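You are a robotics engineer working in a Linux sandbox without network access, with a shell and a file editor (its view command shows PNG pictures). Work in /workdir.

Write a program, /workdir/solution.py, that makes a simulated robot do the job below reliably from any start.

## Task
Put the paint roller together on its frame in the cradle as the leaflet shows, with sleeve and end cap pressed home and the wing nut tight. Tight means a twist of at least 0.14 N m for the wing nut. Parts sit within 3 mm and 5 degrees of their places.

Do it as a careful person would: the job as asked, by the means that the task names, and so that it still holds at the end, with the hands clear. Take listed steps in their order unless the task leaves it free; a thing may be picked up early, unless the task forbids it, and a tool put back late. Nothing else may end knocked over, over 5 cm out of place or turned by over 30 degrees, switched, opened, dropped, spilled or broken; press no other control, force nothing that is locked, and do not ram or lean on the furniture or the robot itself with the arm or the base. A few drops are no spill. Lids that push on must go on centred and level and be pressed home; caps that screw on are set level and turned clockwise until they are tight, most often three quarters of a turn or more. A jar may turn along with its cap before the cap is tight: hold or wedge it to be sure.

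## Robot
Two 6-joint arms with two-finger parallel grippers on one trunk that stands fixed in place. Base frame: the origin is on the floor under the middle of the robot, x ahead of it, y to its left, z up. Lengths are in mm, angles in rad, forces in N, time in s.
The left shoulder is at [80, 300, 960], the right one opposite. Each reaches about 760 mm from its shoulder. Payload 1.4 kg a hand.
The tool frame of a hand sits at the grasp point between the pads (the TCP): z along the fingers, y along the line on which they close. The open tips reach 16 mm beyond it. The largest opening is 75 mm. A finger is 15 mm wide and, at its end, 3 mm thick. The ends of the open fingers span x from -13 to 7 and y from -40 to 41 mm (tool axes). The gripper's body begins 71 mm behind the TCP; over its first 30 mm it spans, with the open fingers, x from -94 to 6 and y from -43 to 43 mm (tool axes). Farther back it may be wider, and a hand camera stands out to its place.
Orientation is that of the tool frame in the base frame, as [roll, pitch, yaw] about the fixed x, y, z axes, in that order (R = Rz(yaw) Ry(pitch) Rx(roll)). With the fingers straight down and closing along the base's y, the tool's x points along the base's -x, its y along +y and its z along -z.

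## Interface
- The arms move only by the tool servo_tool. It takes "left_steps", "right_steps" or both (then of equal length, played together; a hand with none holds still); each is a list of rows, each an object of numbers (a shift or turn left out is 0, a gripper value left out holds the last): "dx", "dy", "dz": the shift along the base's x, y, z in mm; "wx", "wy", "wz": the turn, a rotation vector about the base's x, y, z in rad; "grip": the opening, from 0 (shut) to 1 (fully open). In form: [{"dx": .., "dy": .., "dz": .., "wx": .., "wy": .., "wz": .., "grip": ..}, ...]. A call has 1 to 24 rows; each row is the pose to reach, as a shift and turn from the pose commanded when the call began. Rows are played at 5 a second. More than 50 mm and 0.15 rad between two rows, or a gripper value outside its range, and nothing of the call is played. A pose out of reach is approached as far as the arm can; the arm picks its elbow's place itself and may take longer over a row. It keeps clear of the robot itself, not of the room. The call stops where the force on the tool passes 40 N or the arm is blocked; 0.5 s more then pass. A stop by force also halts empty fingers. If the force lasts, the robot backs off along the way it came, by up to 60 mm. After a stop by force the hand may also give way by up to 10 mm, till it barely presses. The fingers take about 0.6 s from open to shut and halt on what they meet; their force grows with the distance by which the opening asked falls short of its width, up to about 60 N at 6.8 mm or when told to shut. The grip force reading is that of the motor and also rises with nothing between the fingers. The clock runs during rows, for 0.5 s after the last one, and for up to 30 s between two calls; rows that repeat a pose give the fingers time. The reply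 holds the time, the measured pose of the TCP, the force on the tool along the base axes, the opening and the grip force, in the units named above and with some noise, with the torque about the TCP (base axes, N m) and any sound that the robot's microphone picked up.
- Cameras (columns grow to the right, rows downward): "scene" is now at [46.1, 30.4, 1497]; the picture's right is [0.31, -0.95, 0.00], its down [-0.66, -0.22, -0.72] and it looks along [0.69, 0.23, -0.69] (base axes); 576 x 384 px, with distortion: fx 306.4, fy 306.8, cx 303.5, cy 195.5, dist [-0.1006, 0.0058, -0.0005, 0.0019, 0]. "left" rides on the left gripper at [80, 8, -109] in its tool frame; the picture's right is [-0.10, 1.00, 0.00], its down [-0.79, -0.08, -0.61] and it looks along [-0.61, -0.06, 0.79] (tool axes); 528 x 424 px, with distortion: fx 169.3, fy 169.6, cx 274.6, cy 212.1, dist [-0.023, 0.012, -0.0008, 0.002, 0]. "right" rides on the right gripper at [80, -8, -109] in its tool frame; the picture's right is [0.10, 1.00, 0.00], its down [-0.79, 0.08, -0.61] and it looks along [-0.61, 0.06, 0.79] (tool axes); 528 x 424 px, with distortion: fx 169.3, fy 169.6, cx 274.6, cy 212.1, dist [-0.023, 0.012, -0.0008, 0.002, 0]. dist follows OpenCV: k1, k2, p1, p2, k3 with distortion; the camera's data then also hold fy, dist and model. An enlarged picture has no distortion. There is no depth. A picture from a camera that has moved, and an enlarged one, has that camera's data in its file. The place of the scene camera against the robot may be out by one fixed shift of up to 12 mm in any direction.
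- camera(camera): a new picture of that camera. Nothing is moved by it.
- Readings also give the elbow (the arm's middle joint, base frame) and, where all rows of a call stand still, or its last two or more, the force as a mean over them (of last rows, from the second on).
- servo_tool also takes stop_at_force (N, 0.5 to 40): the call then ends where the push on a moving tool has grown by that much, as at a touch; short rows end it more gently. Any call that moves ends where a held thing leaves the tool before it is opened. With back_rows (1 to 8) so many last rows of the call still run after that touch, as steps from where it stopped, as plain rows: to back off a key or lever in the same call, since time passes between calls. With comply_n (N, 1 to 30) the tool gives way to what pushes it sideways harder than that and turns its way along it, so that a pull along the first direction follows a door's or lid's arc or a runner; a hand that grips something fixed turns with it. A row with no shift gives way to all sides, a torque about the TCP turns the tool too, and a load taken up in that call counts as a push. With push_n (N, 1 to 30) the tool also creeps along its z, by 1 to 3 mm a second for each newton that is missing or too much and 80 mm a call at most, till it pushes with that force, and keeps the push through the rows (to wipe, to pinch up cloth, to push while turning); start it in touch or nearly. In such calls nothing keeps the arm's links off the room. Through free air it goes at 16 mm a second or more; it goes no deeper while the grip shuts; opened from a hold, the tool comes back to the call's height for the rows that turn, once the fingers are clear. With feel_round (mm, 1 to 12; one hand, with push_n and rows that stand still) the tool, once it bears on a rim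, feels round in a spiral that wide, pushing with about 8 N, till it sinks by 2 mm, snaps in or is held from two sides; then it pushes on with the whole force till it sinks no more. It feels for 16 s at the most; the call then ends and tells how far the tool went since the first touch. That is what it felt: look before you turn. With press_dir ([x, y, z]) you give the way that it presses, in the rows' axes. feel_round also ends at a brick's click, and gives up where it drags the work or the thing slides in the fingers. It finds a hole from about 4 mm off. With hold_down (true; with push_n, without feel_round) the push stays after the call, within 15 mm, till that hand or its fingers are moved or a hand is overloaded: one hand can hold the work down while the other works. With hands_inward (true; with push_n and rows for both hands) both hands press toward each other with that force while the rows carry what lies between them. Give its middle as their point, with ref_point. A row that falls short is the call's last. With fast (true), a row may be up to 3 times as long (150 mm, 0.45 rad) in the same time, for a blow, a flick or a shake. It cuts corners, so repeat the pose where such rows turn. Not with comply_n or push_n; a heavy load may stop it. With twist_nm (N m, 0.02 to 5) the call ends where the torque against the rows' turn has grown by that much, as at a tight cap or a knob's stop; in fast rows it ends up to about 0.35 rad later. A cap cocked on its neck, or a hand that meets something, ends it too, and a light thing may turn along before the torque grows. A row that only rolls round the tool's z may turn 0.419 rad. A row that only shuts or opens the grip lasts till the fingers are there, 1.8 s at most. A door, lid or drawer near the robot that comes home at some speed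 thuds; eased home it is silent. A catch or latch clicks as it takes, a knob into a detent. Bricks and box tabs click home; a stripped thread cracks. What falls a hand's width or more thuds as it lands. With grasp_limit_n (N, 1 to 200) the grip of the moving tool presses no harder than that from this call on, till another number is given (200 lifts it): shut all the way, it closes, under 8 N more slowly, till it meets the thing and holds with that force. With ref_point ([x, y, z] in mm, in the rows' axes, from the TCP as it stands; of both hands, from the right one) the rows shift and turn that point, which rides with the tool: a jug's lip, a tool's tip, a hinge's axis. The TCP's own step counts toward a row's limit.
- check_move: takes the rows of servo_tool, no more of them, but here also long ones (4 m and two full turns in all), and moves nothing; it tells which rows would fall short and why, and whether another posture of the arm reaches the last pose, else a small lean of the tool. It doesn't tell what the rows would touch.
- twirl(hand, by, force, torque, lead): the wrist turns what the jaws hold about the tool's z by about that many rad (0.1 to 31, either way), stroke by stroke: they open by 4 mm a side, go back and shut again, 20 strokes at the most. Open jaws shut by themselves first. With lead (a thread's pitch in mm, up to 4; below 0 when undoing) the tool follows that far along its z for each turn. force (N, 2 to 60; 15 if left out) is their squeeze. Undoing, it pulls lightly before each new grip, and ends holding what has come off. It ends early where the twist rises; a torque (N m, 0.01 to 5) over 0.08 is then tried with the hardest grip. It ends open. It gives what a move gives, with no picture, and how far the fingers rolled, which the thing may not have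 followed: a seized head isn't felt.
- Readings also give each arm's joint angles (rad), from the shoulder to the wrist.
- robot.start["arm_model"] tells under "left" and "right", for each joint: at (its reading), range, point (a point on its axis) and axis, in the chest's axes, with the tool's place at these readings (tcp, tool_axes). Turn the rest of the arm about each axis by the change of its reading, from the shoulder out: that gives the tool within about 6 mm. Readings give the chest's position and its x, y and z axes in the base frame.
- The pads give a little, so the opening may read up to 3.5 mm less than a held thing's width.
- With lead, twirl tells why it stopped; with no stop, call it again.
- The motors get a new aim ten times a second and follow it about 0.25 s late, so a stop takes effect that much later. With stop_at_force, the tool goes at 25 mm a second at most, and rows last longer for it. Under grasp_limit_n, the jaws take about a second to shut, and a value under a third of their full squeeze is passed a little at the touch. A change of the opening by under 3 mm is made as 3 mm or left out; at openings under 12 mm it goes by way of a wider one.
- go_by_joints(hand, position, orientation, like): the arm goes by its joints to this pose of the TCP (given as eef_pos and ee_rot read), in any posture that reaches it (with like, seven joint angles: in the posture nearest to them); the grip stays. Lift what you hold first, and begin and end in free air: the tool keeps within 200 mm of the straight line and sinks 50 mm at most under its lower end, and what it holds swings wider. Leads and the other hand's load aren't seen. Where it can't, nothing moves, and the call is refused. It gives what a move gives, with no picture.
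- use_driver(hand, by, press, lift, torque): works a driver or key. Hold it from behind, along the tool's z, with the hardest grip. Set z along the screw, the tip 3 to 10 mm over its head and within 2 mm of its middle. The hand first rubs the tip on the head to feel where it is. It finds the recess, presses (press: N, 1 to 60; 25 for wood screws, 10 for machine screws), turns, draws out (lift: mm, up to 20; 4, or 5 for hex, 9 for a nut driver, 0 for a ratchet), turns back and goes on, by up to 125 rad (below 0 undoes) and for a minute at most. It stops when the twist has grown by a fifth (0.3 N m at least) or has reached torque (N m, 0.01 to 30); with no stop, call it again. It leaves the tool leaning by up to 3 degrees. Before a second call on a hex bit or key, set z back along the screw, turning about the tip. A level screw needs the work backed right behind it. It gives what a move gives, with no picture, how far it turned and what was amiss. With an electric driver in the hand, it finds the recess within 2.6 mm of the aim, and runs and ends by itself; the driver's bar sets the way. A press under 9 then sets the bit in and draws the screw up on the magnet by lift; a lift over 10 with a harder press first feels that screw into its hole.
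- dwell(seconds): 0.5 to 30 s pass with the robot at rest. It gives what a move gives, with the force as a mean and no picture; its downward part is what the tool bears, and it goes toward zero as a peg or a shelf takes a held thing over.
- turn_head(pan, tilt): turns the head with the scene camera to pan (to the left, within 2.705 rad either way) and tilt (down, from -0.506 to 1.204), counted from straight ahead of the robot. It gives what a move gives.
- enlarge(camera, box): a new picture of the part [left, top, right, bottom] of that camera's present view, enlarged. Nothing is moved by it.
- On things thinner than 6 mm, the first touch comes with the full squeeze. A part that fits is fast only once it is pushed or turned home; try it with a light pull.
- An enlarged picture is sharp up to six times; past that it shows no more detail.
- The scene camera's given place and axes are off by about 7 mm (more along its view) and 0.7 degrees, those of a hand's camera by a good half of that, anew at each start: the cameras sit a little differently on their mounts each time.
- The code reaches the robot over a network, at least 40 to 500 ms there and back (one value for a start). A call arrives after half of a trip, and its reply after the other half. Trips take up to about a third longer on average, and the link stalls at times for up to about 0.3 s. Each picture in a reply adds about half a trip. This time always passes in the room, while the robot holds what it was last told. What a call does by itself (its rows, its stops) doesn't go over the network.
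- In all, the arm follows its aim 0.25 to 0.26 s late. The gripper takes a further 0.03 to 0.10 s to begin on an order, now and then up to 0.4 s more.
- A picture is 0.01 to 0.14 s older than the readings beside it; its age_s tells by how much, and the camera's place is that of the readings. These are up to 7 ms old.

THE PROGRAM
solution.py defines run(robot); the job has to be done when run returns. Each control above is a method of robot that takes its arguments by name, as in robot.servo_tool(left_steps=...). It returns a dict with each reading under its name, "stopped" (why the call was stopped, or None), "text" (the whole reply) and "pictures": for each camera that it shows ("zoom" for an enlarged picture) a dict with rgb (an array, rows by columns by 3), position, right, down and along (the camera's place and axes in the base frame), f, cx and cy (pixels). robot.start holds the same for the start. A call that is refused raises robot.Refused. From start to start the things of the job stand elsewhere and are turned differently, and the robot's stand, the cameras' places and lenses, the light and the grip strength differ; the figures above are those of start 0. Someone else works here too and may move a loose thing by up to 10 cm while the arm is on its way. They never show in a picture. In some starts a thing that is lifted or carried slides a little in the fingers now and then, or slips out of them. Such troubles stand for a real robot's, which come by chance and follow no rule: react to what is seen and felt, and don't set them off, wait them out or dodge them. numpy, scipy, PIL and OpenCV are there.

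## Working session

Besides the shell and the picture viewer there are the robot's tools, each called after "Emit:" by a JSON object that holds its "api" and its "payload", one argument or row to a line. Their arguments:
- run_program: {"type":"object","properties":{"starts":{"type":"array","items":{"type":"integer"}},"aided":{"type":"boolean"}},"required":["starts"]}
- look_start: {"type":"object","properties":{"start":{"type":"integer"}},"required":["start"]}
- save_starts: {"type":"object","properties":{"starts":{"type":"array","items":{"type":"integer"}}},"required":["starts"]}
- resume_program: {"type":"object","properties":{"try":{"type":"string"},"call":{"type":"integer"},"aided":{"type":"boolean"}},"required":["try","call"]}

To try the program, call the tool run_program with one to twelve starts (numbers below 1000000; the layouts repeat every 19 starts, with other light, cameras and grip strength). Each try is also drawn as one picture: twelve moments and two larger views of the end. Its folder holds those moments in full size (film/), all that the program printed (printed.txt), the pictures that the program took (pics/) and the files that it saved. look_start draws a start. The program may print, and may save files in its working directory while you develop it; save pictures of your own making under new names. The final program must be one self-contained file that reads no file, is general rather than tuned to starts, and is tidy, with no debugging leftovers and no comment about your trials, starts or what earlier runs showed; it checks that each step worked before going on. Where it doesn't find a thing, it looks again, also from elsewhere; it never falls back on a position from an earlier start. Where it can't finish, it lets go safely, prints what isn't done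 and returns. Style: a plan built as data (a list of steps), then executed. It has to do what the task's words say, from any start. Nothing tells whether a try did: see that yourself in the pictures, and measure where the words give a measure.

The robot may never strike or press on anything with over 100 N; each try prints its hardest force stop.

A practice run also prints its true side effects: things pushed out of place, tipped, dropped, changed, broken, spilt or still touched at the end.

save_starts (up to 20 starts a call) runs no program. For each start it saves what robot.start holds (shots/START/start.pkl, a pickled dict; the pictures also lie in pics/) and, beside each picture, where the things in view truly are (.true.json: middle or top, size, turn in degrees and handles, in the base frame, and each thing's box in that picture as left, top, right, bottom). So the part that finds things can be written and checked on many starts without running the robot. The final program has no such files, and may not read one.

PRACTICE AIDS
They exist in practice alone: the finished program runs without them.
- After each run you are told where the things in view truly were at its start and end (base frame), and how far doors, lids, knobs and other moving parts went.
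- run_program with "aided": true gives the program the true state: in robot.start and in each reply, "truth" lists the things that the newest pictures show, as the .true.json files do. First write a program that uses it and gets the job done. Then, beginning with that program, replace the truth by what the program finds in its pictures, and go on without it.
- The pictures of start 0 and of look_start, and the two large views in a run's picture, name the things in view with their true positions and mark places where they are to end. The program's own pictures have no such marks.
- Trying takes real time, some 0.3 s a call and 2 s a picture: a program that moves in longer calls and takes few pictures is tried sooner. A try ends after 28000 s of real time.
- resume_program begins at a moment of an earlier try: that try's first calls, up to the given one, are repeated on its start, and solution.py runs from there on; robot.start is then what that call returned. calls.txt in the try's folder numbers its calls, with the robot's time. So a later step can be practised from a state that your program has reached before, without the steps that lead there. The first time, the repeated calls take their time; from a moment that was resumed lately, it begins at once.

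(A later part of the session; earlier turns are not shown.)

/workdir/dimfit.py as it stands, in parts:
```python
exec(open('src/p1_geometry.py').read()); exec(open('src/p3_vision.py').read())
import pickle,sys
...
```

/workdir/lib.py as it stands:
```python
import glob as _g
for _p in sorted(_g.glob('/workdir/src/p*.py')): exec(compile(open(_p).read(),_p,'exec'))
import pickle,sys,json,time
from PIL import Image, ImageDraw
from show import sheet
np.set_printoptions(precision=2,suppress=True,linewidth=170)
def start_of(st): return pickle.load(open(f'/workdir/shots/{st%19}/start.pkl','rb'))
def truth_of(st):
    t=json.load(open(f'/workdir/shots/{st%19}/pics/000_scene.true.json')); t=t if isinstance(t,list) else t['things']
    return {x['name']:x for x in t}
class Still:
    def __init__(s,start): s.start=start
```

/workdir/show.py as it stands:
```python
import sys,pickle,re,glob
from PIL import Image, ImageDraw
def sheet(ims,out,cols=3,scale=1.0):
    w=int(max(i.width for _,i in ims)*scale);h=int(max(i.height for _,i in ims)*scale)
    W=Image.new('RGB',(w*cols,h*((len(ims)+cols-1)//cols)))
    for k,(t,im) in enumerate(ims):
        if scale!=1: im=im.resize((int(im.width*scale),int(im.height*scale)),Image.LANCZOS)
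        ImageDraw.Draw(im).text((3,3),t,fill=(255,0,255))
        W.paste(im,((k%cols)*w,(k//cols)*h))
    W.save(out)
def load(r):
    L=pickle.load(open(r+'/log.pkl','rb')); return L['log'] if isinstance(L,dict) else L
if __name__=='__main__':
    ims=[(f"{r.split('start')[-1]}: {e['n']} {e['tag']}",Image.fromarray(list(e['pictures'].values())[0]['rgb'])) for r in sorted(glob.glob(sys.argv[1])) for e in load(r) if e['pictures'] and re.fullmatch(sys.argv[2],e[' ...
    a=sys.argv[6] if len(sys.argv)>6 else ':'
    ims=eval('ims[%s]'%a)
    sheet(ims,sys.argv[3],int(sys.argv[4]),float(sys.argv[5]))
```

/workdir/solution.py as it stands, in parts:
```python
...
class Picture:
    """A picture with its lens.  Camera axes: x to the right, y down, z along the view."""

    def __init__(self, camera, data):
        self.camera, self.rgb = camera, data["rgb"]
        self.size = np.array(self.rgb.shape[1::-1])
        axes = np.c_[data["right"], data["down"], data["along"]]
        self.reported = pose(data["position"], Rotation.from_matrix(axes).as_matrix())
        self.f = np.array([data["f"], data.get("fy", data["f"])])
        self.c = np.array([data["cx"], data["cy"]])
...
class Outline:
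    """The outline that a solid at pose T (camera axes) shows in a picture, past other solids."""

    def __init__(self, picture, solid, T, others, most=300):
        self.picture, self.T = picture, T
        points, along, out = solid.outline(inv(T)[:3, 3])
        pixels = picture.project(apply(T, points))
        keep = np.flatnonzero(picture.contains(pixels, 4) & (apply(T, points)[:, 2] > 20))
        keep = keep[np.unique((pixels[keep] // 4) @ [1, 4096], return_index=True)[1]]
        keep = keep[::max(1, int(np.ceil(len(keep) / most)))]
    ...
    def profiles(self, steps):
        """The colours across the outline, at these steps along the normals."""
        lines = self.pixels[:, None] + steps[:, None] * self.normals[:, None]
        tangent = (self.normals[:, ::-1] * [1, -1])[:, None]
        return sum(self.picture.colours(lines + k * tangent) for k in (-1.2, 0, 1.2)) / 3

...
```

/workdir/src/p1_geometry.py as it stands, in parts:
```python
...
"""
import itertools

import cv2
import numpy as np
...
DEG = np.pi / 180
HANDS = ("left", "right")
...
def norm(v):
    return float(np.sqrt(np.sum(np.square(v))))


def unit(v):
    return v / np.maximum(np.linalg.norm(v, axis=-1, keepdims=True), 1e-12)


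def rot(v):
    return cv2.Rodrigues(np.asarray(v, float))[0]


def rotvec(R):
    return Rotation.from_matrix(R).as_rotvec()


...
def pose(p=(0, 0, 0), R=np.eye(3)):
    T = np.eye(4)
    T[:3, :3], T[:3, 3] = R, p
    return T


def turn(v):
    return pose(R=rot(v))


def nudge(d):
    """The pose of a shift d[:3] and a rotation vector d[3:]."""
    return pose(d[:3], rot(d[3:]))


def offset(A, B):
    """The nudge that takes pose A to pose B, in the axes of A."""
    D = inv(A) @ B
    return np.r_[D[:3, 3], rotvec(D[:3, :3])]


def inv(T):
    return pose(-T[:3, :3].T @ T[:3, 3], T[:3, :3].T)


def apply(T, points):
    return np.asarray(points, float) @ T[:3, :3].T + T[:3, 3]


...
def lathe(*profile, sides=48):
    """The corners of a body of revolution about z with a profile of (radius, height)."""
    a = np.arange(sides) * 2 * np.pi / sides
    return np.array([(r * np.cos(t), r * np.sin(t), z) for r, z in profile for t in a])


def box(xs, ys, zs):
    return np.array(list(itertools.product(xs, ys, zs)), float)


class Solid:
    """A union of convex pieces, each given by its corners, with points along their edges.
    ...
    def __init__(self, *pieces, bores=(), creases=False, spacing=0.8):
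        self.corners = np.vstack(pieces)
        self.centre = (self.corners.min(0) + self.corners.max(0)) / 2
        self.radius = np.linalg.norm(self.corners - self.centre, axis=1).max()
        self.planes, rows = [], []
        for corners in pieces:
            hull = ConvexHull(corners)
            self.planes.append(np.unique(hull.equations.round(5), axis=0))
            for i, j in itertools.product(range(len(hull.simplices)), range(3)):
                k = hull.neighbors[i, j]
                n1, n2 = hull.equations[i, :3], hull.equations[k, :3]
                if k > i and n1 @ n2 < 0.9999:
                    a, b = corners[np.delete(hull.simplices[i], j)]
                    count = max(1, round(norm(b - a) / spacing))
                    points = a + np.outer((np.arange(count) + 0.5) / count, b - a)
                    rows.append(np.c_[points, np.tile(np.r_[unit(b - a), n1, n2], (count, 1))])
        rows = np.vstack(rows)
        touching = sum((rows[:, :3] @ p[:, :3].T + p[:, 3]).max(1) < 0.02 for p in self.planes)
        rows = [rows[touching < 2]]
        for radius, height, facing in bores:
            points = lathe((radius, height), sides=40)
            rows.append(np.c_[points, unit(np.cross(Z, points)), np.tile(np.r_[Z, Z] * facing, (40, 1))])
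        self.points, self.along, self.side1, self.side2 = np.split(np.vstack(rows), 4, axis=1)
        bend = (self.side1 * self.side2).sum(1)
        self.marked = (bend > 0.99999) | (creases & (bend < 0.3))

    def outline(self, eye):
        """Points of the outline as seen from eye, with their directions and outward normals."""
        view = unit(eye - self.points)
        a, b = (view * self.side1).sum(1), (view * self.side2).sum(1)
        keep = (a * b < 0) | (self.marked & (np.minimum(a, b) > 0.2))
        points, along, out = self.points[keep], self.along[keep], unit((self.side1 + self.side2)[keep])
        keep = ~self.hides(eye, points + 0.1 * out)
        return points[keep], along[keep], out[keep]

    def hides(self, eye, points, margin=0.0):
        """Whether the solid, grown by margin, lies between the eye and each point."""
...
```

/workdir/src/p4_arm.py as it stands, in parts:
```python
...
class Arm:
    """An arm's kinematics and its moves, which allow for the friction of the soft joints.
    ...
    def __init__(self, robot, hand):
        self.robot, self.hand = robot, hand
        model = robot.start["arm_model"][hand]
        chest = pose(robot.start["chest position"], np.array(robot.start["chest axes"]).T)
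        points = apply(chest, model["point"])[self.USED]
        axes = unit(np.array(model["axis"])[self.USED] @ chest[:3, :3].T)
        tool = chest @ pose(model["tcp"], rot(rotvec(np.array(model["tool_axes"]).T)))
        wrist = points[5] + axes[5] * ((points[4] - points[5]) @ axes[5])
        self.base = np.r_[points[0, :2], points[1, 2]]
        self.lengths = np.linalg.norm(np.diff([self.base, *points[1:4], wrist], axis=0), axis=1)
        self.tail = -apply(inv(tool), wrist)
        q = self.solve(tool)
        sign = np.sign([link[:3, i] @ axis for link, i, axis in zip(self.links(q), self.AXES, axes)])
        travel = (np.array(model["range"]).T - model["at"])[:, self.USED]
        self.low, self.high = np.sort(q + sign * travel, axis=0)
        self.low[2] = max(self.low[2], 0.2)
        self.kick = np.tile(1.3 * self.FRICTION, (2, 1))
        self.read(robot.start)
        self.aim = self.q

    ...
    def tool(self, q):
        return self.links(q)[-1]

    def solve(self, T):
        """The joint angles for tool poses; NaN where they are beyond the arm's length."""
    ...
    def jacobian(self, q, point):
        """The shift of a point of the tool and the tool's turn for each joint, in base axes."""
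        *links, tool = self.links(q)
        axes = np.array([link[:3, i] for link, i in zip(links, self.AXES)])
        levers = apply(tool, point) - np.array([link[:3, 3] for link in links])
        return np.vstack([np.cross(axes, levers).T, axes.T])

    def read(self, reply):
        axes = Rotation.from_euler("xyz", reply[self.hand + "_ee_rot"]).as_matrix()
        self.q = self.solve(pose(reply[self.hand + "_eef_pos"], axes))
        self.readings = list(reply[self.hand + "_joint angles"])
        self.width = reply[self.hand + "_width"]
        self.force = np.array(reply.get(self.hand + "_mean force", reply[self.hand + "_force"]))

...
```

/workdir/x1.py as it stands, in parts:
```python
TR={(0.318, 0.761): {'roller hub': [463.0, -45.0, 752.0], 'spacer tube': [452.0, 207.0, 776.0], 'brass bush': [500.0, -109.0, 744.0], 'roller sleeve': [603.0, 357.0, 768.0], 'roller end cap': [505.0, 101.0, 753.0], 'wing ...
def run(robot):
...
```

View /workdir/v/m1.png

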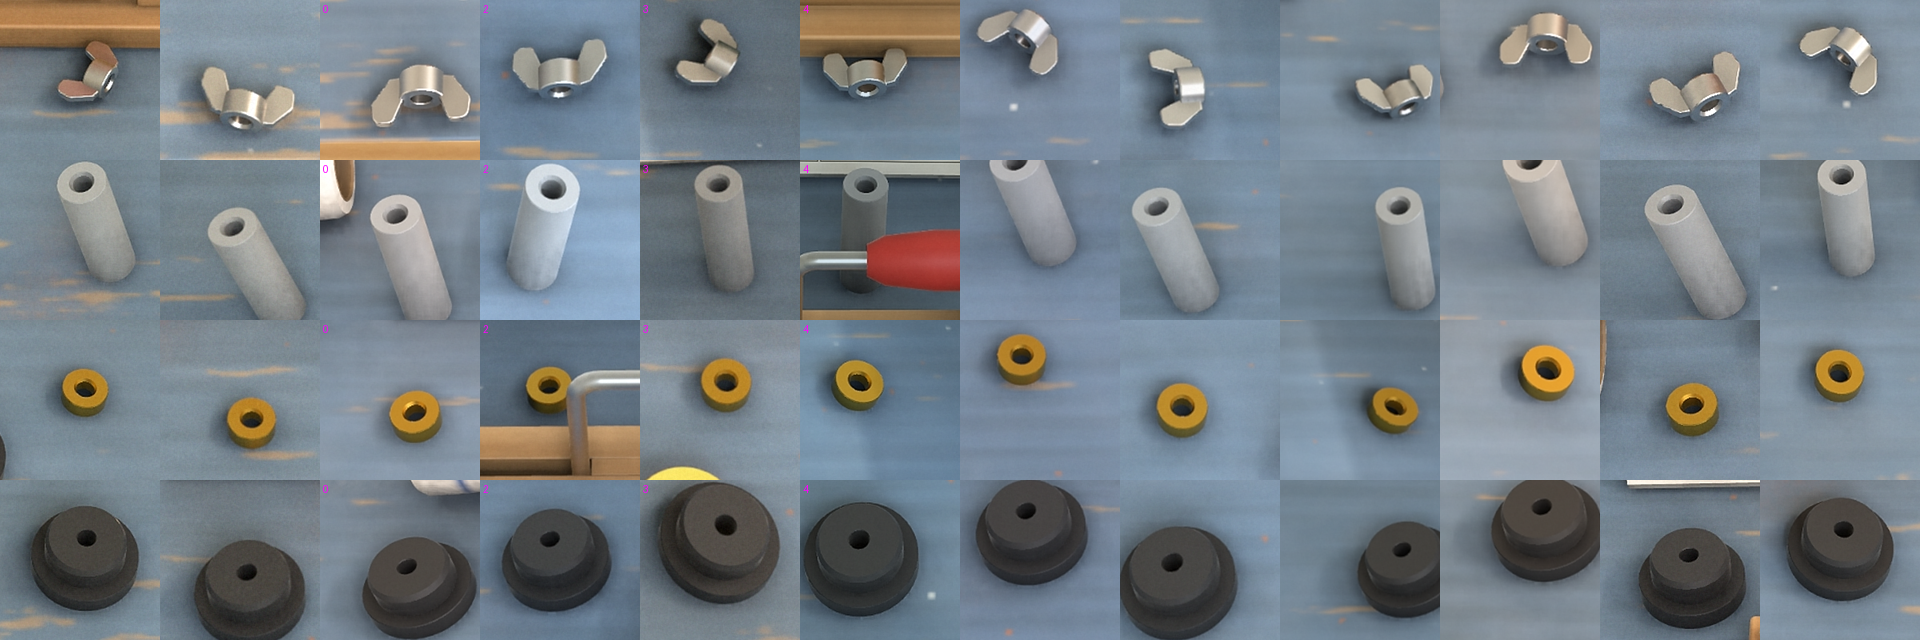

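View /workdir/v/m2.png

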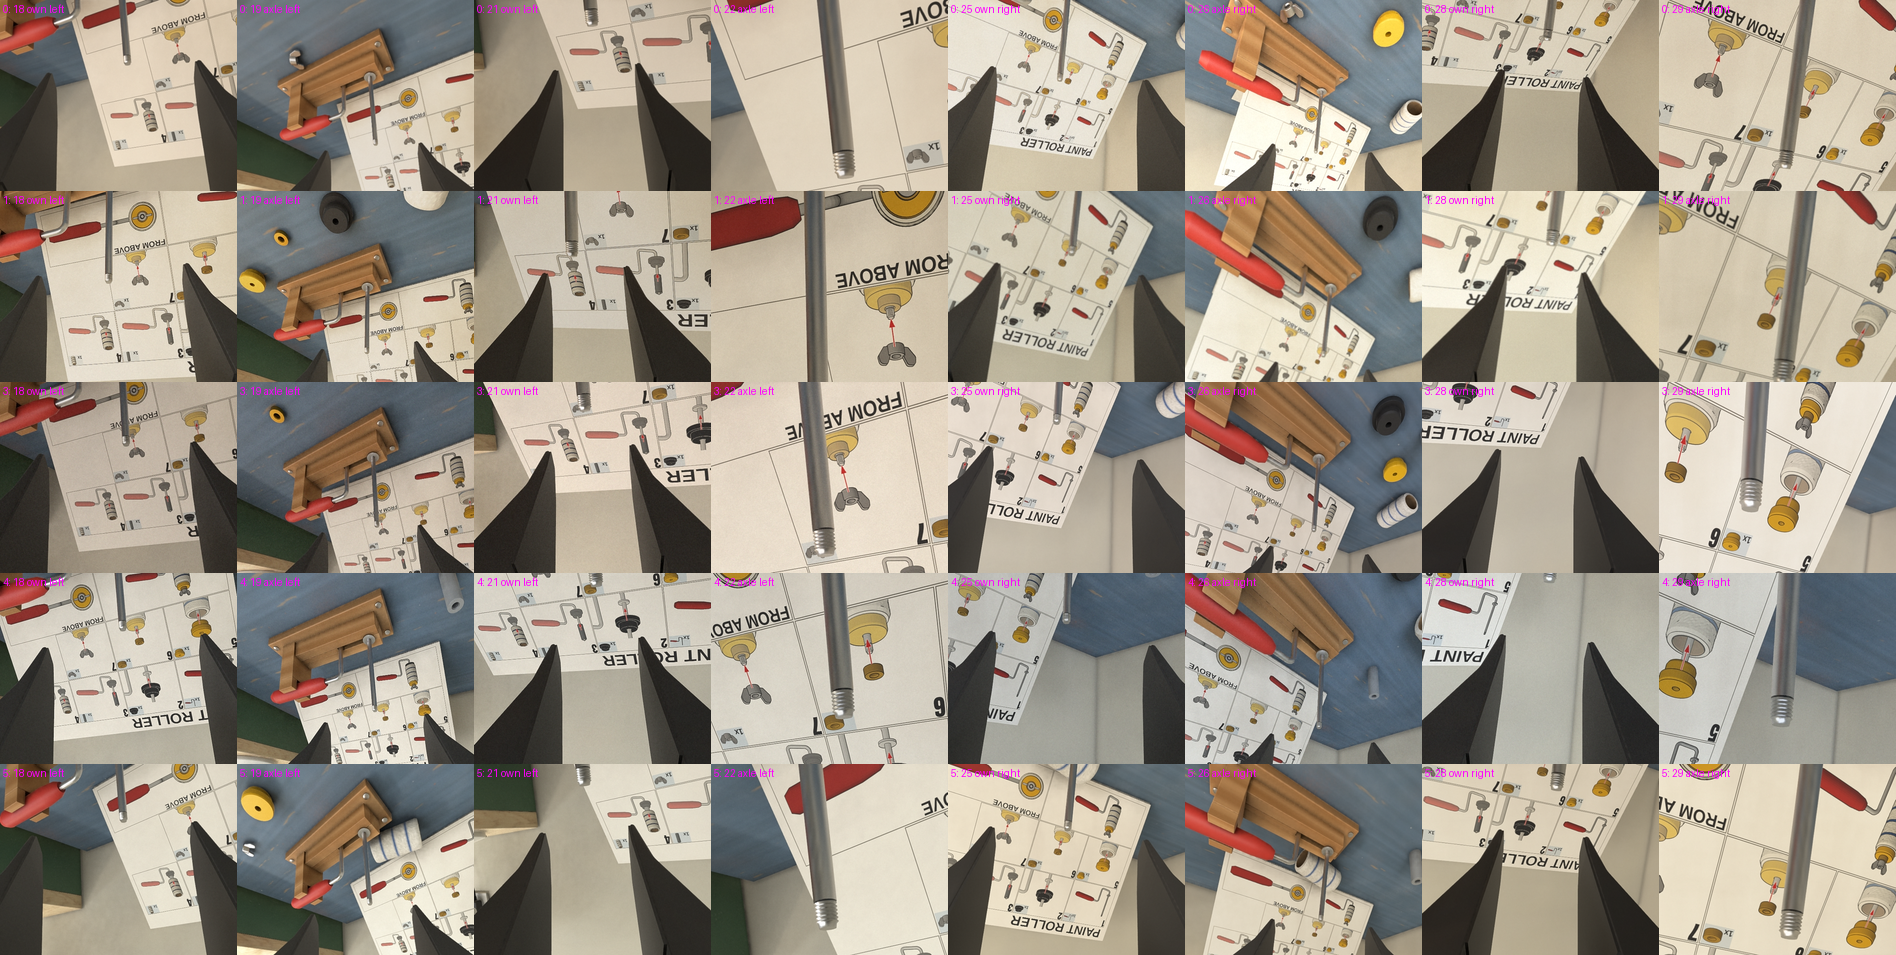

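```bash
cd /workdir; python3 - <<'EOF'
s=open('src/p1_geometry.py').read()
s=s.replace('''import itertools

import cv2''','''import functools
import itertools
from dataclasses import dataclass

import cv2''')
s=s.replace('''def apply(T, points):''','''def adjoint(T):
    """The matrix that turns a nudge in the axes of pose T into a twist in the outer axes."""
    R = T[:3, :3]
    return np.block([[R, np.cross(T[:3, 3], R.T).T], [0 * R, R]])


def root(cov):
    """A matrix that turns unit noise into noise of this covariance."""
    values, vectors = np.linalg.eigh(cov)
    return vectors * np.sqrt(np.maximum(values, 0))


def apply(T, points):''')
s=s.replace('''        self.corners = np.vstack(pieces)
        self.centre = (self.corners.min(0) + self.corners.max(0)) / 2
        self.radius = np.linalg.norm(self.corners - self.centre, axis=1).max()
''','''        self.pieces, self.corners = pieces, np.vstack(pieces)
        self.centre = (self.corners.min(0) + self.corners.max(0)) / 2
''')
open('src/p1_geometry.py','w').write(s)
EOF
cat > src/p2_shapes.py <<'EOF'


# --------------------------------------------------------------------------------------- shapes

TABLE = 740.0                       # height of the table's top
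COLLAR, AXLE_TOP = 52.6, 194.0      # heights over the table
FLIP = turn(X * np.pi)
LIE = turn(X * np.pi / 2)


@dataclass
class Part:
    """A part's solid has its origin in the middle of its lower face, and z up as assembled."""

    solid: Solid
    colour: str                 # "yellow", "dark" or "light"
    seat: float                 # height over the table at which its lower face belongs
    width: float                # between the fingers
    holds: tuple                # heights on its axis for the pads, with their depth behind the fingertips
    squeeze: float              # N
    reversible: bool = False    # the same either way up
    winged: bool = False        # held across its x axis only

    def __post_init__(self):
        self.height = self.solid.corners[:, 2].max()
        self.radius = self.solid.corners[:, 0].max()

    def rests(self):
        """The ways it can rest on the table: the pose of each, and the period of its yaw."""
        rests = [(np.eye(4), np.pi if self.winged else 0), (LIE, np.pi if self.reversible else 2 * np.pi)]
        if not self.reversible:
            rests.append((FLIP, rests[0][1]))
        middle = pose(-Z * self.height / 2)
        return [(pose(-Z * apply(T @ middle, self.solid.corners)[:, 2].min()) @ T @ middle, period)
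                for T, period in rests]


def wing(side):
    outline = [(7, 0.9), (13.1, 2.25), (20.05, 11.55), (19.5, 18.6), (17.4, 20.1), (14.4, 20.9), (11.3, 19.1), (7, 9)]
    return np.array([(side * r, y, z) for r, z in outline for y in (-2, 2)])


PARTS = {
    "hub": Part(Solid(lathe((24.6, 0), (25, 0.4), (25, 9.6), (24.6, 10)), lathe((18.8, 9), (18.8, 21), (17.3, 24)),
                      bores=[(4.6, 24, 1)]),
                "dark", COLLAR, 37.6, ((19.5, 5),), 25),
    "spacer tube": Part(Solid(lathe((10.7, 0), (11, 0.3), (11, 71.2), (10.7, 71.5))),
                        "light", COLLAR + 24, 22, ((52, 8), (40, 8), (62, 6)), 25, reversible=True),
    "sleeve": Part(Solid(lathe((26.6, 0), (27.4, 1.45), (28.8, 4.8), (28.8, 95.2), (27.4, 98.55), (26.6, 100)),
                         bores=[(20.7, 0, -1), (20.7, 100, 1)]),
                   "light", COLLAR + 10, 57, ((60, 13), (74, 13), (46, 13)), 15, reversible=True),
    "end cap": Part(Solid(lathe((17.25, 0), (18.75, 3), (18.75, 15)), lathe((22.7, 14), (23, 14.3), (23, 24.6), (21.6, 26)),
                          bores=[(4.6, 26, 1)]),
                    "yellow", COLLAR + 96, 46, ((22.5, 5),), 25),
    "bush": Part(Solid(lathe((10.5, 0), (11, 0.5), (11, 8.5), (10.5, 9)), spacing=0.5),
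                 "yellow", COLLAR + 122, 22, ((9, 5), (4.5, 5)), 25, reversible=True),
    "wing nut": Part(Solid(lathe((8.5, 0), (8.5, 10.3)), wing(1), wing(-1), bores=[(4.9, 0, -1), (4.9, 10.3, 1)],
                           creases=True, spacing=0.5),
                     "light", COLLAR + 131, 40, ((14.5, 5),), 25, winged=True),
}

HANDLE = apply(pose(Z * 113.3) @ LIE, lathe((8, 91), (13, 110), (13, 205), (8, 217), sides=24))
BEND = apply(pose(Z * 113.3) @ LIE, lathe((4, 60), (4, 92), sides=16))
SOLIDS = {name: part.solid for name, part in PARTS.items()} | {
    "cradle": Solid(box((-39.7, 39.7), (-201, 40.5), (0, 16)), box((-22, 22), (-144.5, 20), (15, 49)),
                    box((-25.5, 25.5), (-174.6, -144.5), (15, 121)), HANDLE, BEND,
                    lathe((4, 45), (4, 105), sides=16) - Y * 57.4, creases=True, spacing=1.5),
    "axle": Solid(lathe((11, 49), (11, COLLAR)), lathe((4, 50), (4, 185), sides=32),
                  lathe((3.75, 184), (3.75, 192.5), (3, AXLE_TOP), sides=32)),
    "leaflet": Solid(apply(turn(Y * 30 * DEG), box((0, 3), (-210, 210), (0, 306))), spacing=3),
}


@functools.lru_cache(maxsize=64)
def gripper(width):
    """The fingers at an opening, in tool axes."""
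    tip = [(x, y, 16) for x in (6.3, -5) for y in (0, 2.8)]
    kink = [(6.3, 0, -11.1), (6.3, 7.6, -11.1), (-15.8, 0, 4), (-15.8, 4.3, 4)]
    heel = [(6.3, 2.9, -50), (6.3, 23.7, -50), (-64.4, 2.9, -50), (-64.4, 19.9, -50)]
    return Solid(*[(np.array(piece) + Y * width / 2) * [1, side, 1]
                   for piece in (tip + kink, kink + heel) for side in (1, -1)])


PALM = Solid(box((-94, 8), (-60, 60), (-105, -46)), box((-80, -8), (-36, 36), (-270, -100)),
             box((0, 106), (-24, 24), (-138, -112)), spacing=50)
EOF
cat > src/p3_vision.py <<'EOF'


# --------------------------------------------------------------------------------------- vision

class Picture:
    """A picture with its lens.  Camera axes: x to the right, y down, z along the view."""

    BLURS = (5, 2.5, 1.2)

    def __init__(self, camera, data):
        self.camera, self.rgb = camera, data["rgb"]
        self.size = np.array(self.rgb.shape[1::-1])
        self.reported = pose(data["position"], rot(rotvec(np.c_[data["right"], data["down"], data["along"]])))
        self.f = np.array([data["f"], data.get("fy", data["f"])])
        self.c = np.array([data["cx"], data["cy"]])
        self.dist = np.array(data.get("dist", np.zeros(5)), float)
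        self.smooth = cv2.GaussianBlur(self.rgb.astype(np.float32), (0, 0), 0.8)
        self.faint = 1.5 + 1.5 * np.median(np.linalg.norm(np.diff(self.smooth[::4], axis=1), axis=2))

    def project(self, points):
        depth = np.maximum(points[..., 2], 0.3 * np.linalg.norm(points, axis=-1))
        x, y = points[..., 0] / depth, points[..., 1] / depth
        k1, k2, p1, p2, _ = self.dist
        r2 = np.minimum(x * x + y * y, 4.5)
        gain = 1 + k1 * r2 + k2 * r2 * r2
        u = x * gain + 2 * p1 * x * y + p2 * (r2 + 2 * x * x)
        v = y * gain + 2 * p2 * x * y + p1 * (r2 + 2 * y * y)
        return np.stack([u, v], -1) * self.f + self.c

    def contains(self, pixels, margin=0):
        return np.all((pixels >= margin) & (pixels <= self.size - 1 - margin), axis=-1)

    def colours(self, pixels):
        pixels = pixels.astype(np.float32)
        return cv2.remap(self.smooth, pixels[..., 0], pixels[..., 1], cv2.INTER_LINEAR,
                         borderMode=cv2.BORDER_REPLICATE)

    def strength(self, contrast):
        """How surely a change of colour per pixel is an edge, from 0 to 1."""
        return contrast ** 2 / (contrast ** 2 + self.faint ** 2)

    @functools.cached_property
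    def edge_maps(self):
        """For each blur and each of eight directions of the normal, how near an edge each pixel is."""
        down, right = np.gradient(self.smooth, axis=(0, 1))
        maps = {blur: [] for blur in self.BLURS}
        for a in np.arange(8) * np.pi / 8:
            c, s = float(np.cos(a)), float(np.sin(a))
            across, along = [np.linalg.norm(right * u + down * v, axis=2) for u, v in ((c, s), (-s, c))]
            sides = [cv2.warpAffine(across, np.array([[1, 0, k * c], [0, 1, k * s]]), tuple(self.size)) for k in (-1, 1)]
            edges = self.strength(np.maximum(across - 2 * along, 0)) * (across >= np.maximum(*sides))
            clutter = cv2.blur(edges, (41, 41))
            for blur in self.BLURS:
                near = 2.5 * blur * cv2.GaussianBlur(edges, (0, 0), blur)
                maps[blur].append(np.minimum(near, 1) - 0.6 * np.minimum(2.5 * blur * clutter, 1))
        return {blur: np.array(layers) for blur, layers in maps.items()}


class Outline:
    """The outline that a solid at pose T (camera axes) shows in a picture, past other solids."""

    def __init__(self, picture, solid, T, others, most=250):
        self.picture, self.T = picture, T
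        points, along, out = solid.outline(inv(T)[:3, 3])
        pixels = picture.project(apply(T, points))
        keep = np.flatnonzero(picture.contains(pixels, 4) & (apply(T, points)[:, 2] > 20))
        keep = keep[np.unique((pixels[keep] // 3) @ [1, 4096], return_index=True)[1]]
        keep = np.random.default_rng(0).permutation(keep)[:2 * most]
        keep = keep[~solid.hides(inv(T)[:3, 3], points[keep] + 0.1 * out[keep])]
        for other, place, margin in others:
            back = inv(place)
            keep = keep[~other.hides(back[:3, 3], apply(back @ T, points[keep]), margin)]
        keep = keep[:most]
        self.points, self.pixels = points[keep], pixels[keep]
        self.normals = unit(self.flow(along[keep]))[:, ::-1] * [1, -1]
        self.normals[(self.normals * self.flow(out[keep])).sum(1) < 0] *= -1

    def __len__(self):
        return len(self.points)

    def flow(self, shift):
        """How the pixels move as the points move by a multiple of shift."""
        return (self.picture.project(apply(self.T, self.points + 1e-4 * shift)) - self.pixels) * 1e4

    def flows(self):
        """How the pixels move for each of the six nudges of the solid."""
        return np.stack([self.flow(a) for a in np.eye(3)] + [self.flow(np.cross(a, self.points)) for a in np.eye(3)], 2)

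    def profiles(self, steps):
        """The colours across the outline, at these steps along the normals."""
        lines = self.pixels[:, None] + steps[:, None] * self.normals[:, None]
        tangent = (self.normals[:, ::-1] * [1, -1])[:, None]
        return sum(self.picture.colours(lines + k * tangent) for k in (-1.2, 0, 1.2)) / 3

    def edges(self, reach):
        """For each point, the distance to the likeliest edge within reach and that edge's strength."""
        steps = np.arange(-np.ceil(reach) - 2, np.ceil(reach) + 2.1, 0.5)
        colours = self.profiles(steps)
        contrast = np.linalg.norm(colours[:, 2:] - colours[:, :-2], axis=2)
        a, b, c = contrast[:, :-2], contrast[:, 1:-1], contrast[:, 2:]
        steps = steps[2:-2]
        merit = np.where((b >= a) & (b > c), b / (b + 15), 0) * np.exp(-(steps / reach) ** 2)
        best = (np.arange(len(self)), merit.argmax(1))
        a, b, c = a[best], b[best], c[best]
        fine = np.clip(0.5 * (a - c) / np.minimum(a - 2 * b + c, -1e-6), -0.5, 0.5)
        return steps[best[1]] + 0.5 * fine, self.picture.strength(b) * (merit[best] > 0)

    def search(self, cov, wanted=3):
        """Nudges of this covariance that lay the outline on edges: the best few, each with a score."""
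        rng, spread = np.random.default_rng(0), root(cov)
        flows = self.flows() @ spread
        motion = np.einsum("nij,nik->jk", flows, flows) / len(self)
        cells = np.sqrt(np.linalg.det(np.eye(6) + motion / self.picture.BLURS[0] ** 2))
        draws = 1.2 * rng.standard_normal((int(np.clip(150 * cells, 600, 30000)), 6))
        layer = np.round(np.arctan2(self.normals[:, 1], self.normals[:, 0]) / (np.pi / 8)).astype(int) % 8
        for blur in self.picture.BLURS + self.picture.BLURS[-1:]:
            pixels = (draws @ flows.reshape(-1, 6).T).reshape(len(draws), -1, 2) + self.pixels
            u, v = np.clip(pixels + 0.5, 0, self.picture.size - 1).astype(int).T
            scores = self.picture.edge_maps[blur][layer[:, None], v, u].mean(0) - 0.004 * (draws ** 2).sum(1)
            order = np.argsort(-scores)[:min(300, len(draws) // 15)]
            best, scores = draws[order], scores[order]
            jitter = root(np.linalg.inv(np.eye(6) + motion / (0.5 * blur) ** 2))
            draws = np.vstack([best, np.repeat(best, 14, 0) + rng.standard_normal((14 * len(best), 6)) @ jitter.T])
        found = []
        while len(best) and len(found) < wanted:
            found.append((scores[0], spread @ best[0]))
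            apart = np.einsum("ij,jk,ik->i", best - best[0], motion, best - best[0]) > 3 ** 2
            best, scores = best[apart], scores[apart]
        return found


class Fit:
    """A solid's pose refined on a picture's edges, from a first nudge off the expected pose T.

    Its support is the share of the outline that lies on edges.  What the picture tells about the
    nudge is the matrix `information` with the vector `pull`.
    """

    def __init__(self, picture, solid, T, cov, others, first):
        self.nudge, self.support, self.merit = first, 0.0, -np.inf
        for reach in (5, 4, 3, 2.5, 2, 2):
            self.outline = outline = Outline(picture, solid, T @ nudge(self.nudge), others)
            if len(outline) < 15:
                return
            middle = outline.points.mean(0)
            blur = np.hypot(0.3, 0.06 * picture.f[0] / norm(apply(outline.T, middle)))
            gaps, strength = outline.edges(reach)
            weights = strength / (1 + (gaps / (blur * reach / 1.5)) ** 2) ** 2 / blur ** 2 * min(1, 50 / len(outline))
            # Two more unknowns take up errors of the solid's size and of where an edge seems to lie.
            size = (outline.flow(outline.points - middle) * outline.normals).sum(1)
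            J = np.c_[np.einsum("ni,nij->nj", outline.normals, outline.flows()), 0.002 * size, np.full(len(gaps), 0.3)]
            H, g = J.T @ (J * weights[:, None]) + np.diag([0] * 6 + [1, 1]), J.T @ (weights * gaps)
            share = H[:6, 6:] @ np.linalg.inv(H[6:, 6:])
            self.information = H[:6, :6] - share @ H[6:, :6]
            self.pull = g[:6] - share @ g[6:] + self.information @ self.nudge
            self.nudge = cov @ np.linalg.solve(np.eye(6) + self.information @ cov, self.pull)
        self.support = float(np.mean(strength * np.exp(-(gaps / (3 * blur)) ** 2)))
        self.surprise = self.nudge @ np.linalg.solve(cov + 1e-10 * np.eye(6), self.nudge)
        self.merit = self.support - 0.004 * self.surprise

    def colour(self):
        """The colour just inside the outline: yellow, or else dark or light against what is round it."""
        inside, outside = np.median(self.outline.profiles(np.array([-3.0, 6.0])), axis=0)
        if inside[0] > 1.8 * inside[2]:
            return "yellow"
        return "dark" if inside.sum() < 0.7 * outside.sum() else "light"
EOF
python3 - <<'EOF'
s=open('/workdir/src/p1_geometry.py').read()
s=s.replace('''        points, along, out = self.points[keep], self.along[keep], unit((self.side1 + self.side2)[keep])
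        keep = ~self.hides(eye, points + 0.1 * out)
        return points[keep], along[keep], out[keep]
''','''        return self.points[keep], self.along[keep], unit((self.side1 + self.side2)[keep])
''')
s=s.replace('"""Points of the outline as seen from eye, with their directions and outward normals."""','"""Points of the pieces\' outlines as seen from eye, with their directions and outward normals."""')
open('/workdir/src/p1_geometry.py','w').write(s)
s=open('/workdir/src/p4_arm.py').read()
s=s.replace('''        self.read(robot.start)
''','''        self.q, self.travel = q, np.zeros(6)
        self.read(robot.start)
''')
s=s.replace('''    def read(self, reply):
        axes = Rotation.from_euler("xyz", reply[self.hand + "_ee_rot"]).as_matrix()
        self.q = self.solve(pose(reply[self.hand + "_eef_pos"], axes))
''','''    def arrive(self, tool):
        q = self.solve(tool)
        self.q, self.travel = q, self.travel + np.maximum(np.abs(q - self.q) - 0.0005, 0)

    def read(self, reply):
        axes = Rotation.from_euler("xyz", reply[self.hand + "_ee_rot"]).as_matrix()
        self.arrive(pose(reply[self.hand + "_eef_pos"], axes))
''')
open('/workdir/src/p4_arm.py','w').write(s)
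EOF
cat > src/p5_world.py <<'EOF'


# ---------------------------------------------------------------------------------------- world

class World:
    """What is known of the things, cameras and arms: poses in a tree, with one covariance of all errors.

    Each arm's joints have a lasting offset and a play that changes whenever the joint moves.
    """

    NAMES = [hand + what for hand in HANDS for what in (" offset", " play", " camera")] + ["scene camera", *SOLIDS]
    OFFSET, WANDER, PLAY = 0.03, 0.0015, np.array([1.2, 0.8, 0.8, 1.5, 2, 3]) * 1e-3

    def __init__(self, robot):
        self.robot, self.arms = robot, {hand: Arm(robot, hand) for hand in HANDS}
        self.blocks = {name: slice(6 * i, 6 * i + 6) for i, name in enumerate(self.NAMES)}
        self.cov = np.zeros((6 * len(self.NAMES),) * 2)
        self.values, self.parents, self.mounts = {}, {}, {}
        self.lenses = {camera: Picture(camera, data) for camera, data in robot.start["pictures"].items()}
        for hand, arm in self.arms.items():
            self.mounts[hand] = inv(arm.tool(arm.q)) @ self.lenses[hand].reported
            self.put(hand + " camera", hand, self.mounts[hand], [4] * 3 + [0.007] * 3)
            for name, spread in ((hand + " offset", self.OFFSET), (hand + " play", self.PLAY)):
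                self.values[name] = np.zeros(6)
                self.loosen(name, spread * np.ones(6))

    def loosen(self, name, spread, axes=np.eye(4)):
        """Adds uncertainty, with the six spreads given along axes in the thing's own frame."""
        noise = adjoint(axes) * spread
        self.cov[self.blocks[name], self.blocks[name]] += noise @ noise.T

    def forget(self, name):
        self.cov[self.blocks[name]] = self.cov[:, self.blocks[name]] = 0
        self.values.pop(name, None)
        self.parents.pop(name, None)

    def put(self, name, parent, T, spread, about=(0, 0, 0)):
        """Sets a thing at pose T in its parent's frame, with spreads along the parent's axes about a point."""
        self.forget(name)
        self.values[name], self.parents[name] = T, parent
        self.loosen(name, spread, pose(about, T[:3, :3].T))

    def children(self, parent):
        return [name for name in PARTS if name in self.parents and self.parents[name] == parent]

    def error(self, hand):
        return self.values[hand + " offset"] + self.values[hand + " play"]

    def chain(self, name):
        """A thing's pose in the base frame, and its twist there for each of the errors."""
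        if name is None:
            return np.eye(4), np.zeros((6, len(self.cov)))
        if name in HANDS:
            arm, J = self.arms[name], np.zeros((6, len(self.cov)))
            q = arm.q + self.error(name)
            T = arm.tool(q)
            J[:, self.blocks[name + " offset"]] = J[:, self.blocks[name + " play"]] = arm.jacobian(q, inv(T)[:3, 3])
            return T, J
        T, J = self.chain(self.parents[name])
        T = T @ self.values[name]
        J[:, self.blocks[name]] = adjoint(T)
        return T, J

    def place(self, name):
        return self.chain(name)[0]

    def between(self, viewer, name):
        """A thing's pose in another's frame, and its nudge for each of the errors."""
        (A, JA), (B, JB) = self.chain(viewer), self.chain(name)
        return inv(A) @ B, adjoint(inv(B)) @ (JB - JA)

    def age(self):
        """Lets the joints' errors change with how far the joints have moved."""
        for hand, arm in self.arms.items():
            keep, block = np.exp(-arm.travel / 0.005), self.blocks[hand + " play"]
            self.values[hand + " play"] *= keep
            self.cov[block] *= keep[:, None]
            self.cov[:, block] *= keep
            self.loosen(hand + " play", self.PLAY * np.sqrt(1 - keep ** 2))
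            self.loosen(hand + " offset", self.WANDER * np.sqrt(np.full(6, arm.travel.max())))
            arm.travel = np.zeros(6)

    def learn(self, J, information, pull):
        """The filter's update for a measurement of the nudge J @ errors, in information form."""
        gain = self.cov @ J.T @ np.linalg.inv(np.eye(6) + information @ J @ self.cov @ J.T)
        change = gain @ pull
        self.cov -= gain @ information @ J @ self.cov
        self.cov = (self.cov + self.cov.T) / 2
        for name, value in self.values.items():
            step = change[self.blocks[name]]
            self.values[name] = value @ nudge(step) if value.ndim == 2 else value + step

    def turn_head(self, pan, tilt):
        self.robot.turn_head(pan=pan, tilt=tilt)
        picture = self.shoot("scene")
        self.put("scene camera", None, picture.reported, [10] * 3 + [0.012] * 3)
        return picture

    def shoot(self, camera, points=None, margin=12):
        """A new picture: the camera's whole view, or enlarged round some points."""
        if points is None:
            data = self.robot.camera(camera=camera)["pictures"][camera]
        else:
            lens = self.lenses[camera]
            pixels = lens.project(apply(inv(self.place(camera + " camera")), points))
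            low, high = pixels.min(0) - margin, pixels.max(0) + margin
            half = np.clip(np.max((high - low) / lens.size), 1 / 6, 0.8) * lens.size / 2
            middle = np.clip((low + high) / 2, half, lens.size - half)
            corners = np.r_[middle - half, middle + half].round().astype(int).tolist()
            data = self.robot.enlarge(camera=camera, box=corners)["pictures"]["zoom"]
        picture = Picture(camera, data)
        if camera in HANDS:
            self.arms[camera].arrive(picture.reported @ inv(self.mounts[camera]))
        self.age()
        return picture

    def solid(self, name):
        return gripper(round(self.arms[name].width, 1)) if name in HANDS else SOLIDS[name]

    def screens(self, camera, name=None):
        """The solids that may hide a thing from a camera, each with its pose there and a margin."""
        back = inv(self.place(camera + " camera"))
        found = [(SOLIDS[other], back @ self.place(other), 0.7) for other in SOLIDS
                 if other in self.values and other != name]
        for hand in HANDS:
            T = back @ self.place(hand)
            found += [(self.solid(hand), T, 0.5 if hand == camera else 2)] * (hand != name)
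            found += [(PALM if hand != camera else OWN_PALM, T, 0)]
        return found

    def match(self, picture, name, guesses):
        """The best fit of a thing in a picture, from among guesses of its place as put() takes them."""
        others, trials = self.screens(picture.camera, name), []
        for guess in guesses:
            if guess:
                self.put(name, *guess)
            T, J = self.between(picture.camera + " camera", name)
            cov, outline = J @ self.cov @ J.T, Outline(picture, self.solid(name), T, others, most=100)
            if len(outline) >= 15:
                trials += [(score, first, guess, T, J, cov) for score, first in outline.search(cov)]
        best = None
        for _, first, guess, T, J, cov in sorted(trials, key=lambda trial: -trial[0])[:3 + len(guesses) // 8]:
            fit = Fit(picture, self.solid(name), T, cov, others, first)
            fit.name, fit.guess, fit.J = name, guess, J
            best = fit if best is None or fit.merit > best.merit else best
        return best

    def accept(self, fit):
        if fit.guess:
            self.put(fit.name, *fit.guess)
        self.learn(fit.J, fit.information, fit.pull)

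    def see(self, picture, name, guesses=(None,), least=0.45):
        """Fits a thing in a picture and learns from it; tells whether it was found."""
        before = self.cov.copy(), dict(self.values), dict(self.parents)
        fit = self.match(picture, name, guesses)
        self.cov, self.values, self.parents = before
        if fit is None or fit.merit < least:
            return False
        self.accept(fit)
        return True

    def look(self, camera, name, **options):
        """Takes an enlarged picture of a thing and fits it there."""
        return self.see(self.shoot(camera, apply(self.place(name), self.solid(name).corners)), name, **options)
EOF
python3 - <<'EOF'
s=open('/workdir/src/p2_shapes.py').read()
a=s.index('PALM = ')
s=s[:a]+'''OWN_PALM = Solid(box((-94, 8), (-66, 66), (-105, -46)), spacing=50)
PALM = Solid(*OWN_PALM.pieces, box((-80, -8), (-36, 36), (-270, -100)), box((0, 106), (-24, 24), (-138, -100)), spacing=50)
'''
open('/workdir/src/p2_shapes.py','w').write(s)
EOF
cat >> lib.py <<'EOF'
from show import load
TN={'hub':'roller hub','spacer tube':'spacer tube','sleeve':'roller sleeve','end cap':'roller end cap','bush':'brass bush','wing nut':'wing nut'}
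def drawfit(fit,txt=''):
    o=fit.outline; im=Image.fromarray(o.picture.rgb); d=ImageDraw.Draw(im)
    if len(o):
        g,s=o.edges(2)
        for (u,v),gg,ss in zip(o.pixels,g,s): d.rectangle([u-.4,v-.4,u+.4,v+.4],fill=(0,255,0) if abs(gg)<1 and ss>.4 else (255,0,0))
    d.text((3,15),f'{fit.name} {fit.support:.2f} m {fit.merit:.2f} {txt}',fill=(255,0,255)); return im
def picof(e):
    cam=e['args']['camera']; return Picture(cam,e['pictures']['zoom' if e['name']=='enlarge' else cam])
EOF
cat > t6.py <<'EOF'
exec(open('lib.py').read())
ims=[]
_m=World.match
def match(s,pic,name,g):
    t=time.time(); f=_m(s,pic,name,g); ims.append((str(st),drawfit(f))); print(f'{name[:4]} {f.support:.2f}/{f.surprise:.0f}',end='  '); return f
World.match=match
for st in eval(sys.argv[1]):
    D=pickle.load(open(f'runs/010_start{st}/log.pkl','rb')); w=World(Still(D['start'])); c=np.array(truth_of(st)['roller frame']['centre'])+[0,100,0]; print('\nstart',st); t0=time.time()
    for e in D['log']:
        if not e['pictures']:
            for a in w.arms.values(): a.read(e)
            continue
        pic=picof(e)
        if pic.camera in HANDS: w.arms[pic.camera].arrive(pic.reported@inv(w.mounts[pic.camera])); w.age()
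        if e['tag']=='wide': w.put('scene camera',None,pic.reported,[10]*3+[.012]*3)
        if e['tag']=='cradle':
            w.see(pic,'cradle',[(None,pose((c[0]+8,c[1]-8,TABLE),rot(Z*.04)),[15,15,0,0,0,.08],(0,-80,0))]); w.put('axle','cradle',np.eye(4),[.4,.4,.2,.004,.004,0],(0,0,50)); w.see(pic,'axle')
        if e['tag'].startswith('own'): w.see(pic,pic.camera)
        if e['tag'].startswith('axle'):
            if pic.f[0]<600: w.see(pic,'cradle')
            w.see(pic,'axle')
    print('\n',w.place('cradle')[:3,3]-[c[0],c[1],740],'axle',offset(np.eye(4),w.values['axle'])*[1,1,1,57,57,57],'off',w.values['left offset']/DEG,w.values['right offset']/DEG,round(time.time()-t0))
sheet(ims[:24],'v/m1.png',6,.55)
EOF
python3 t6.py 0,1,3,4,5,6,7,8,10,12,13,14
```

```text
start 0
crad 0.72/2  axle 0.85/4  left 0.87/2  crad 0.81/7  axle 0.84/2  left 0.96/2  axle 0.93/6  righ 0.96/2  crad 0.77/7  axle 0.77/13  righ 0.96/1  axle 0.72/6  
 [-10.28   1.38   0.  ] axle [-0.33 -0.03  0.15 -0.18  0.29 -0.  ] off [-0.35 -0.23  0.25  2.33 -0.61  0.86] [ 0.4   0.97 -1.7   3.44  0.13 -2.26] 2

start 1
crad 0.72/2  axle 0.78/4  left 0.91/6  crad 0.78/18  axle 0.86/28  left 0.94/13  axle 0.52/52  righ 0.91/5  crad 0.75/11  axle 0.75/11  righ 0.90/1  axle 0.86/13  
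 [-13.1    9.37   0.  ] axle [-0.2   0.81 -0.14 -0.12  0.63 -0.  ] off [ 2.99  1.37 -1.28  5.86  2.59 -1.28] [ 2.25  0.05 -0.2   2.03  3.62 -0.11] 2

start 3
crad 0.75/5  axle 0.83/7  left 0.85/2  crad 0.83/7  axle 0.80/3  left 0.92/3  axle 0.86/1  righ 0.95/2  crad 0.76/6  axle 0.85/10  righ 0.91/2  axle 0.88/7  
 [3.43 6.7  0.  ] axle [-0.41  0.11  0.17 -0.26  0.34 -0.  ] off [ 1.58  1.54 -2.04  2.31  1.49  1.92] [ 1.14 -0.89  0.97 -2.1   0.63  1.12] 2

start 4
crad 0.69/3  axle 0.81/6  left 0.96/2  crad 0.82/3  axle 0.87/3  left 0.96/2  axle 0.82/2  righ 0.94/4  crad 0.73/1  axle 0.78/1  righ 0.97/0  axle 0.70/3  
 [-2.24  4.34  0.  ] axle [-0.16  0.44  0.1  -0.21  0.39 -0.  ] off [-0.13 -0.65  0.13  0.54 -1.67 -1.11] [ 0.49 -0.02  0.1   0.16  0.58  1.79] 2

start 5
crad 0.73/3  axle 0.88/8  left 0.88/4  crad 0.78/2  axle 0.68/6  left 0.92/5  axle 0.88/1  righ 0.94/1  crad 0.79/5  axle 0.82/9  righ 0.94/1  axle 0.87/5  
 [-4.66 -2.71  0.  ] axle [-0.53  0.41 -0.03 -0.33  0.46 -0.  ] off [-0.6   0.45 -0.52  1.32 -0.93  0.37] [ 0.03  0.27 -0.5   2.11  0.81 -2.73] 2

start 6
crad 0.72/7  axle 0.81/4  left 0.86/4  crad 0.82/2  axle 0.85/2  left 0.94/2  axle 0.88/2  righ 0.93/10  crad 0.76/1  axle 0.86/10  righ 0.91/1  axle 0.90/3  
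 [ 2.18 -5.83  0.  ] axle [-0.13  0.54 -0.11 -0.14  0.42 -0.  ] off [-0.21  0.25 -0.79  0.25  0.54 -1.48] [ 0.05 -1.14  0.99 -0.57  1.48 -0.58] 2

start 7
crad 0.69/1  axle 0.87/7  left 0.88/2  crad 0.79/4  axle 0.87/8  left 0.95/3  axle 0.90/2  righ 0.93/1  crad 0.80/6  axle 0.77/11  righ 0.94/1  axle 0.76/2  
 [3.29 6.33 0.  ] axle [-0.29  0.79 -0.06 -0.16  0.53 -0.  ] off [ 0.76  1.86 -2.45  2.75 -1.26 -0.46] [ 1.18 -0.09 -0.39 -1.48  1.97  2.5 ] 2

start 8
crad 0.75/4  axle 0.82/5  left 0.79/3  crad 0.72/3  axle 0.73/2  left 0.88/4  axle 0.82/4  righ 0.94/3  crad 0.75/4  axle 0.84/4  righ 0.96/1  axle 0.82/0  
 [ 3.41 -8.85  0.  ] axle [-0.05  0.37  0.14 -0.26  0.35 -0.  ] off [-1.22 -0.59  0.06 -2.46 -0.36 -0.28] [-1.88 -0.3  -0.08  1.24 -2.04 -0.34] 2

start 10
crad 0.76/1  axle 0.86/3  left 0.89/7  crad 0.84/2  axle 0.82/2  left 0.96/1  axle 0.86/5  righ 0.90/8  crad 0.74/4  axle 0.75/0  righ 0.90/1  axle 0.72/1  
 [0.24 2.38 0.  ] axle [-0.12  0.72  0.15 -0.02  0.34  0.  ] off [-0.42 -1.35  0.85 -0.95 -0.64  0.86] [-0.09  1.09 -2.03  2.01  0.28 -0.41] 2

start 12
crad 0.73/4  axle 0.84/2  left 0.80/4  crad 0.80/5  axle 0.77/5  left 0.94/1  axle 0.81/6  righ 0.94/7  crad 0.74/1  axle 0.81/2  righ 0.94/1  axle 0.76/6  
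 [4.16 2.14 0.  ] axle [-0.08  0.88  0.11  0.05  0.34  0.  ] off [-1.17 -0.58 -0.13 -1.03 -2.14  2.39] [-0.31  0.22 -0.91 -0.   -1.03  0.96] 2

start 13
crad 0.76/2  axle 0.84/9  left 0.76/1  crad 0.74/6  axle 0.66/11  left 0.90/4  axle 0.73/9  righ 0.96/8  crad 0.80/7  axle 0.87/11  righ 0.94/1  axle 0.81/1  
 [ 5.53 -6.12  0.  ] axle [ 0.35  0.39 -0.16 -0.38  0.34 -0.  ] off [-1.63  0.86 -1.4  -1.36 -2.05  3.5 ] [-0.28 -1.4   0.58 -0.72  0.1  -3.46] 2

start 14
crad 0.75/3  axle 0.81/6  left 0.84/2  crad 0.78/1  axle 0.76/3  left 0.92/2  axle 0.84/3  righ 0.96/1  crad 0.75/13  axle 0.59/2  righ 0.97/1  axle 0.87/19  
 [-2.32 -0.58  0.  ] axle [-0.    0.36  0.13 -0.34  0.31 -0.  ] off [-0.42 -1.33  1.16 -0.43  0.08 -0.47] [ 0.81  1.35 -1.53  2.28  1.87 -4.83] 2
```

```bash
cd /workdir; sed -i 's/\[.4,.4,.2,.004,.004,0\]/[.5,.5,.2,.008,.008,0]/' t6.py; python3 t6.py 1,14
```

```text
start 1
crad 0.72/2  axle 0.78/2  left 0.91/6  crad 0.76/17  axle 0.87/20  left 0.94/13  axle 0.52/59  righ 0.91/5  crad 0.72/11  axle 0.76/7  righ 0.90/1  axle 0.87/11  
 [-11.59   6.54   0.  ] axle [-0.22  0.93 -0.19 -0.12  0.72 -0.  ] off [ 2.84  1.27 -0.99  5.38  2.67 -1.17] [ 1.95  0.04 -0.14  2.08  3.55 -0.14] 2

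start 14
crad 0.75/3  axle 0.81/3  left 0.84/2  crad 0.81/0  axle 0.75/2  left 0.92/2  axle 0.82/3  righ 0.96/1  crad 0.74/10  axle 0.58/3  righ 0.97/1  axle 0.86/17  
 [-2.32 -0.02  0.  ] axle [-0.18  0.3   0.17 -0.37  0.37 -0.  ] off [-0.33 -1.27  1.05 -0.33  0.19 -0.45] [ 0.83  0.75 -0.3   1.22  1.86 -4.8 ] 2
```

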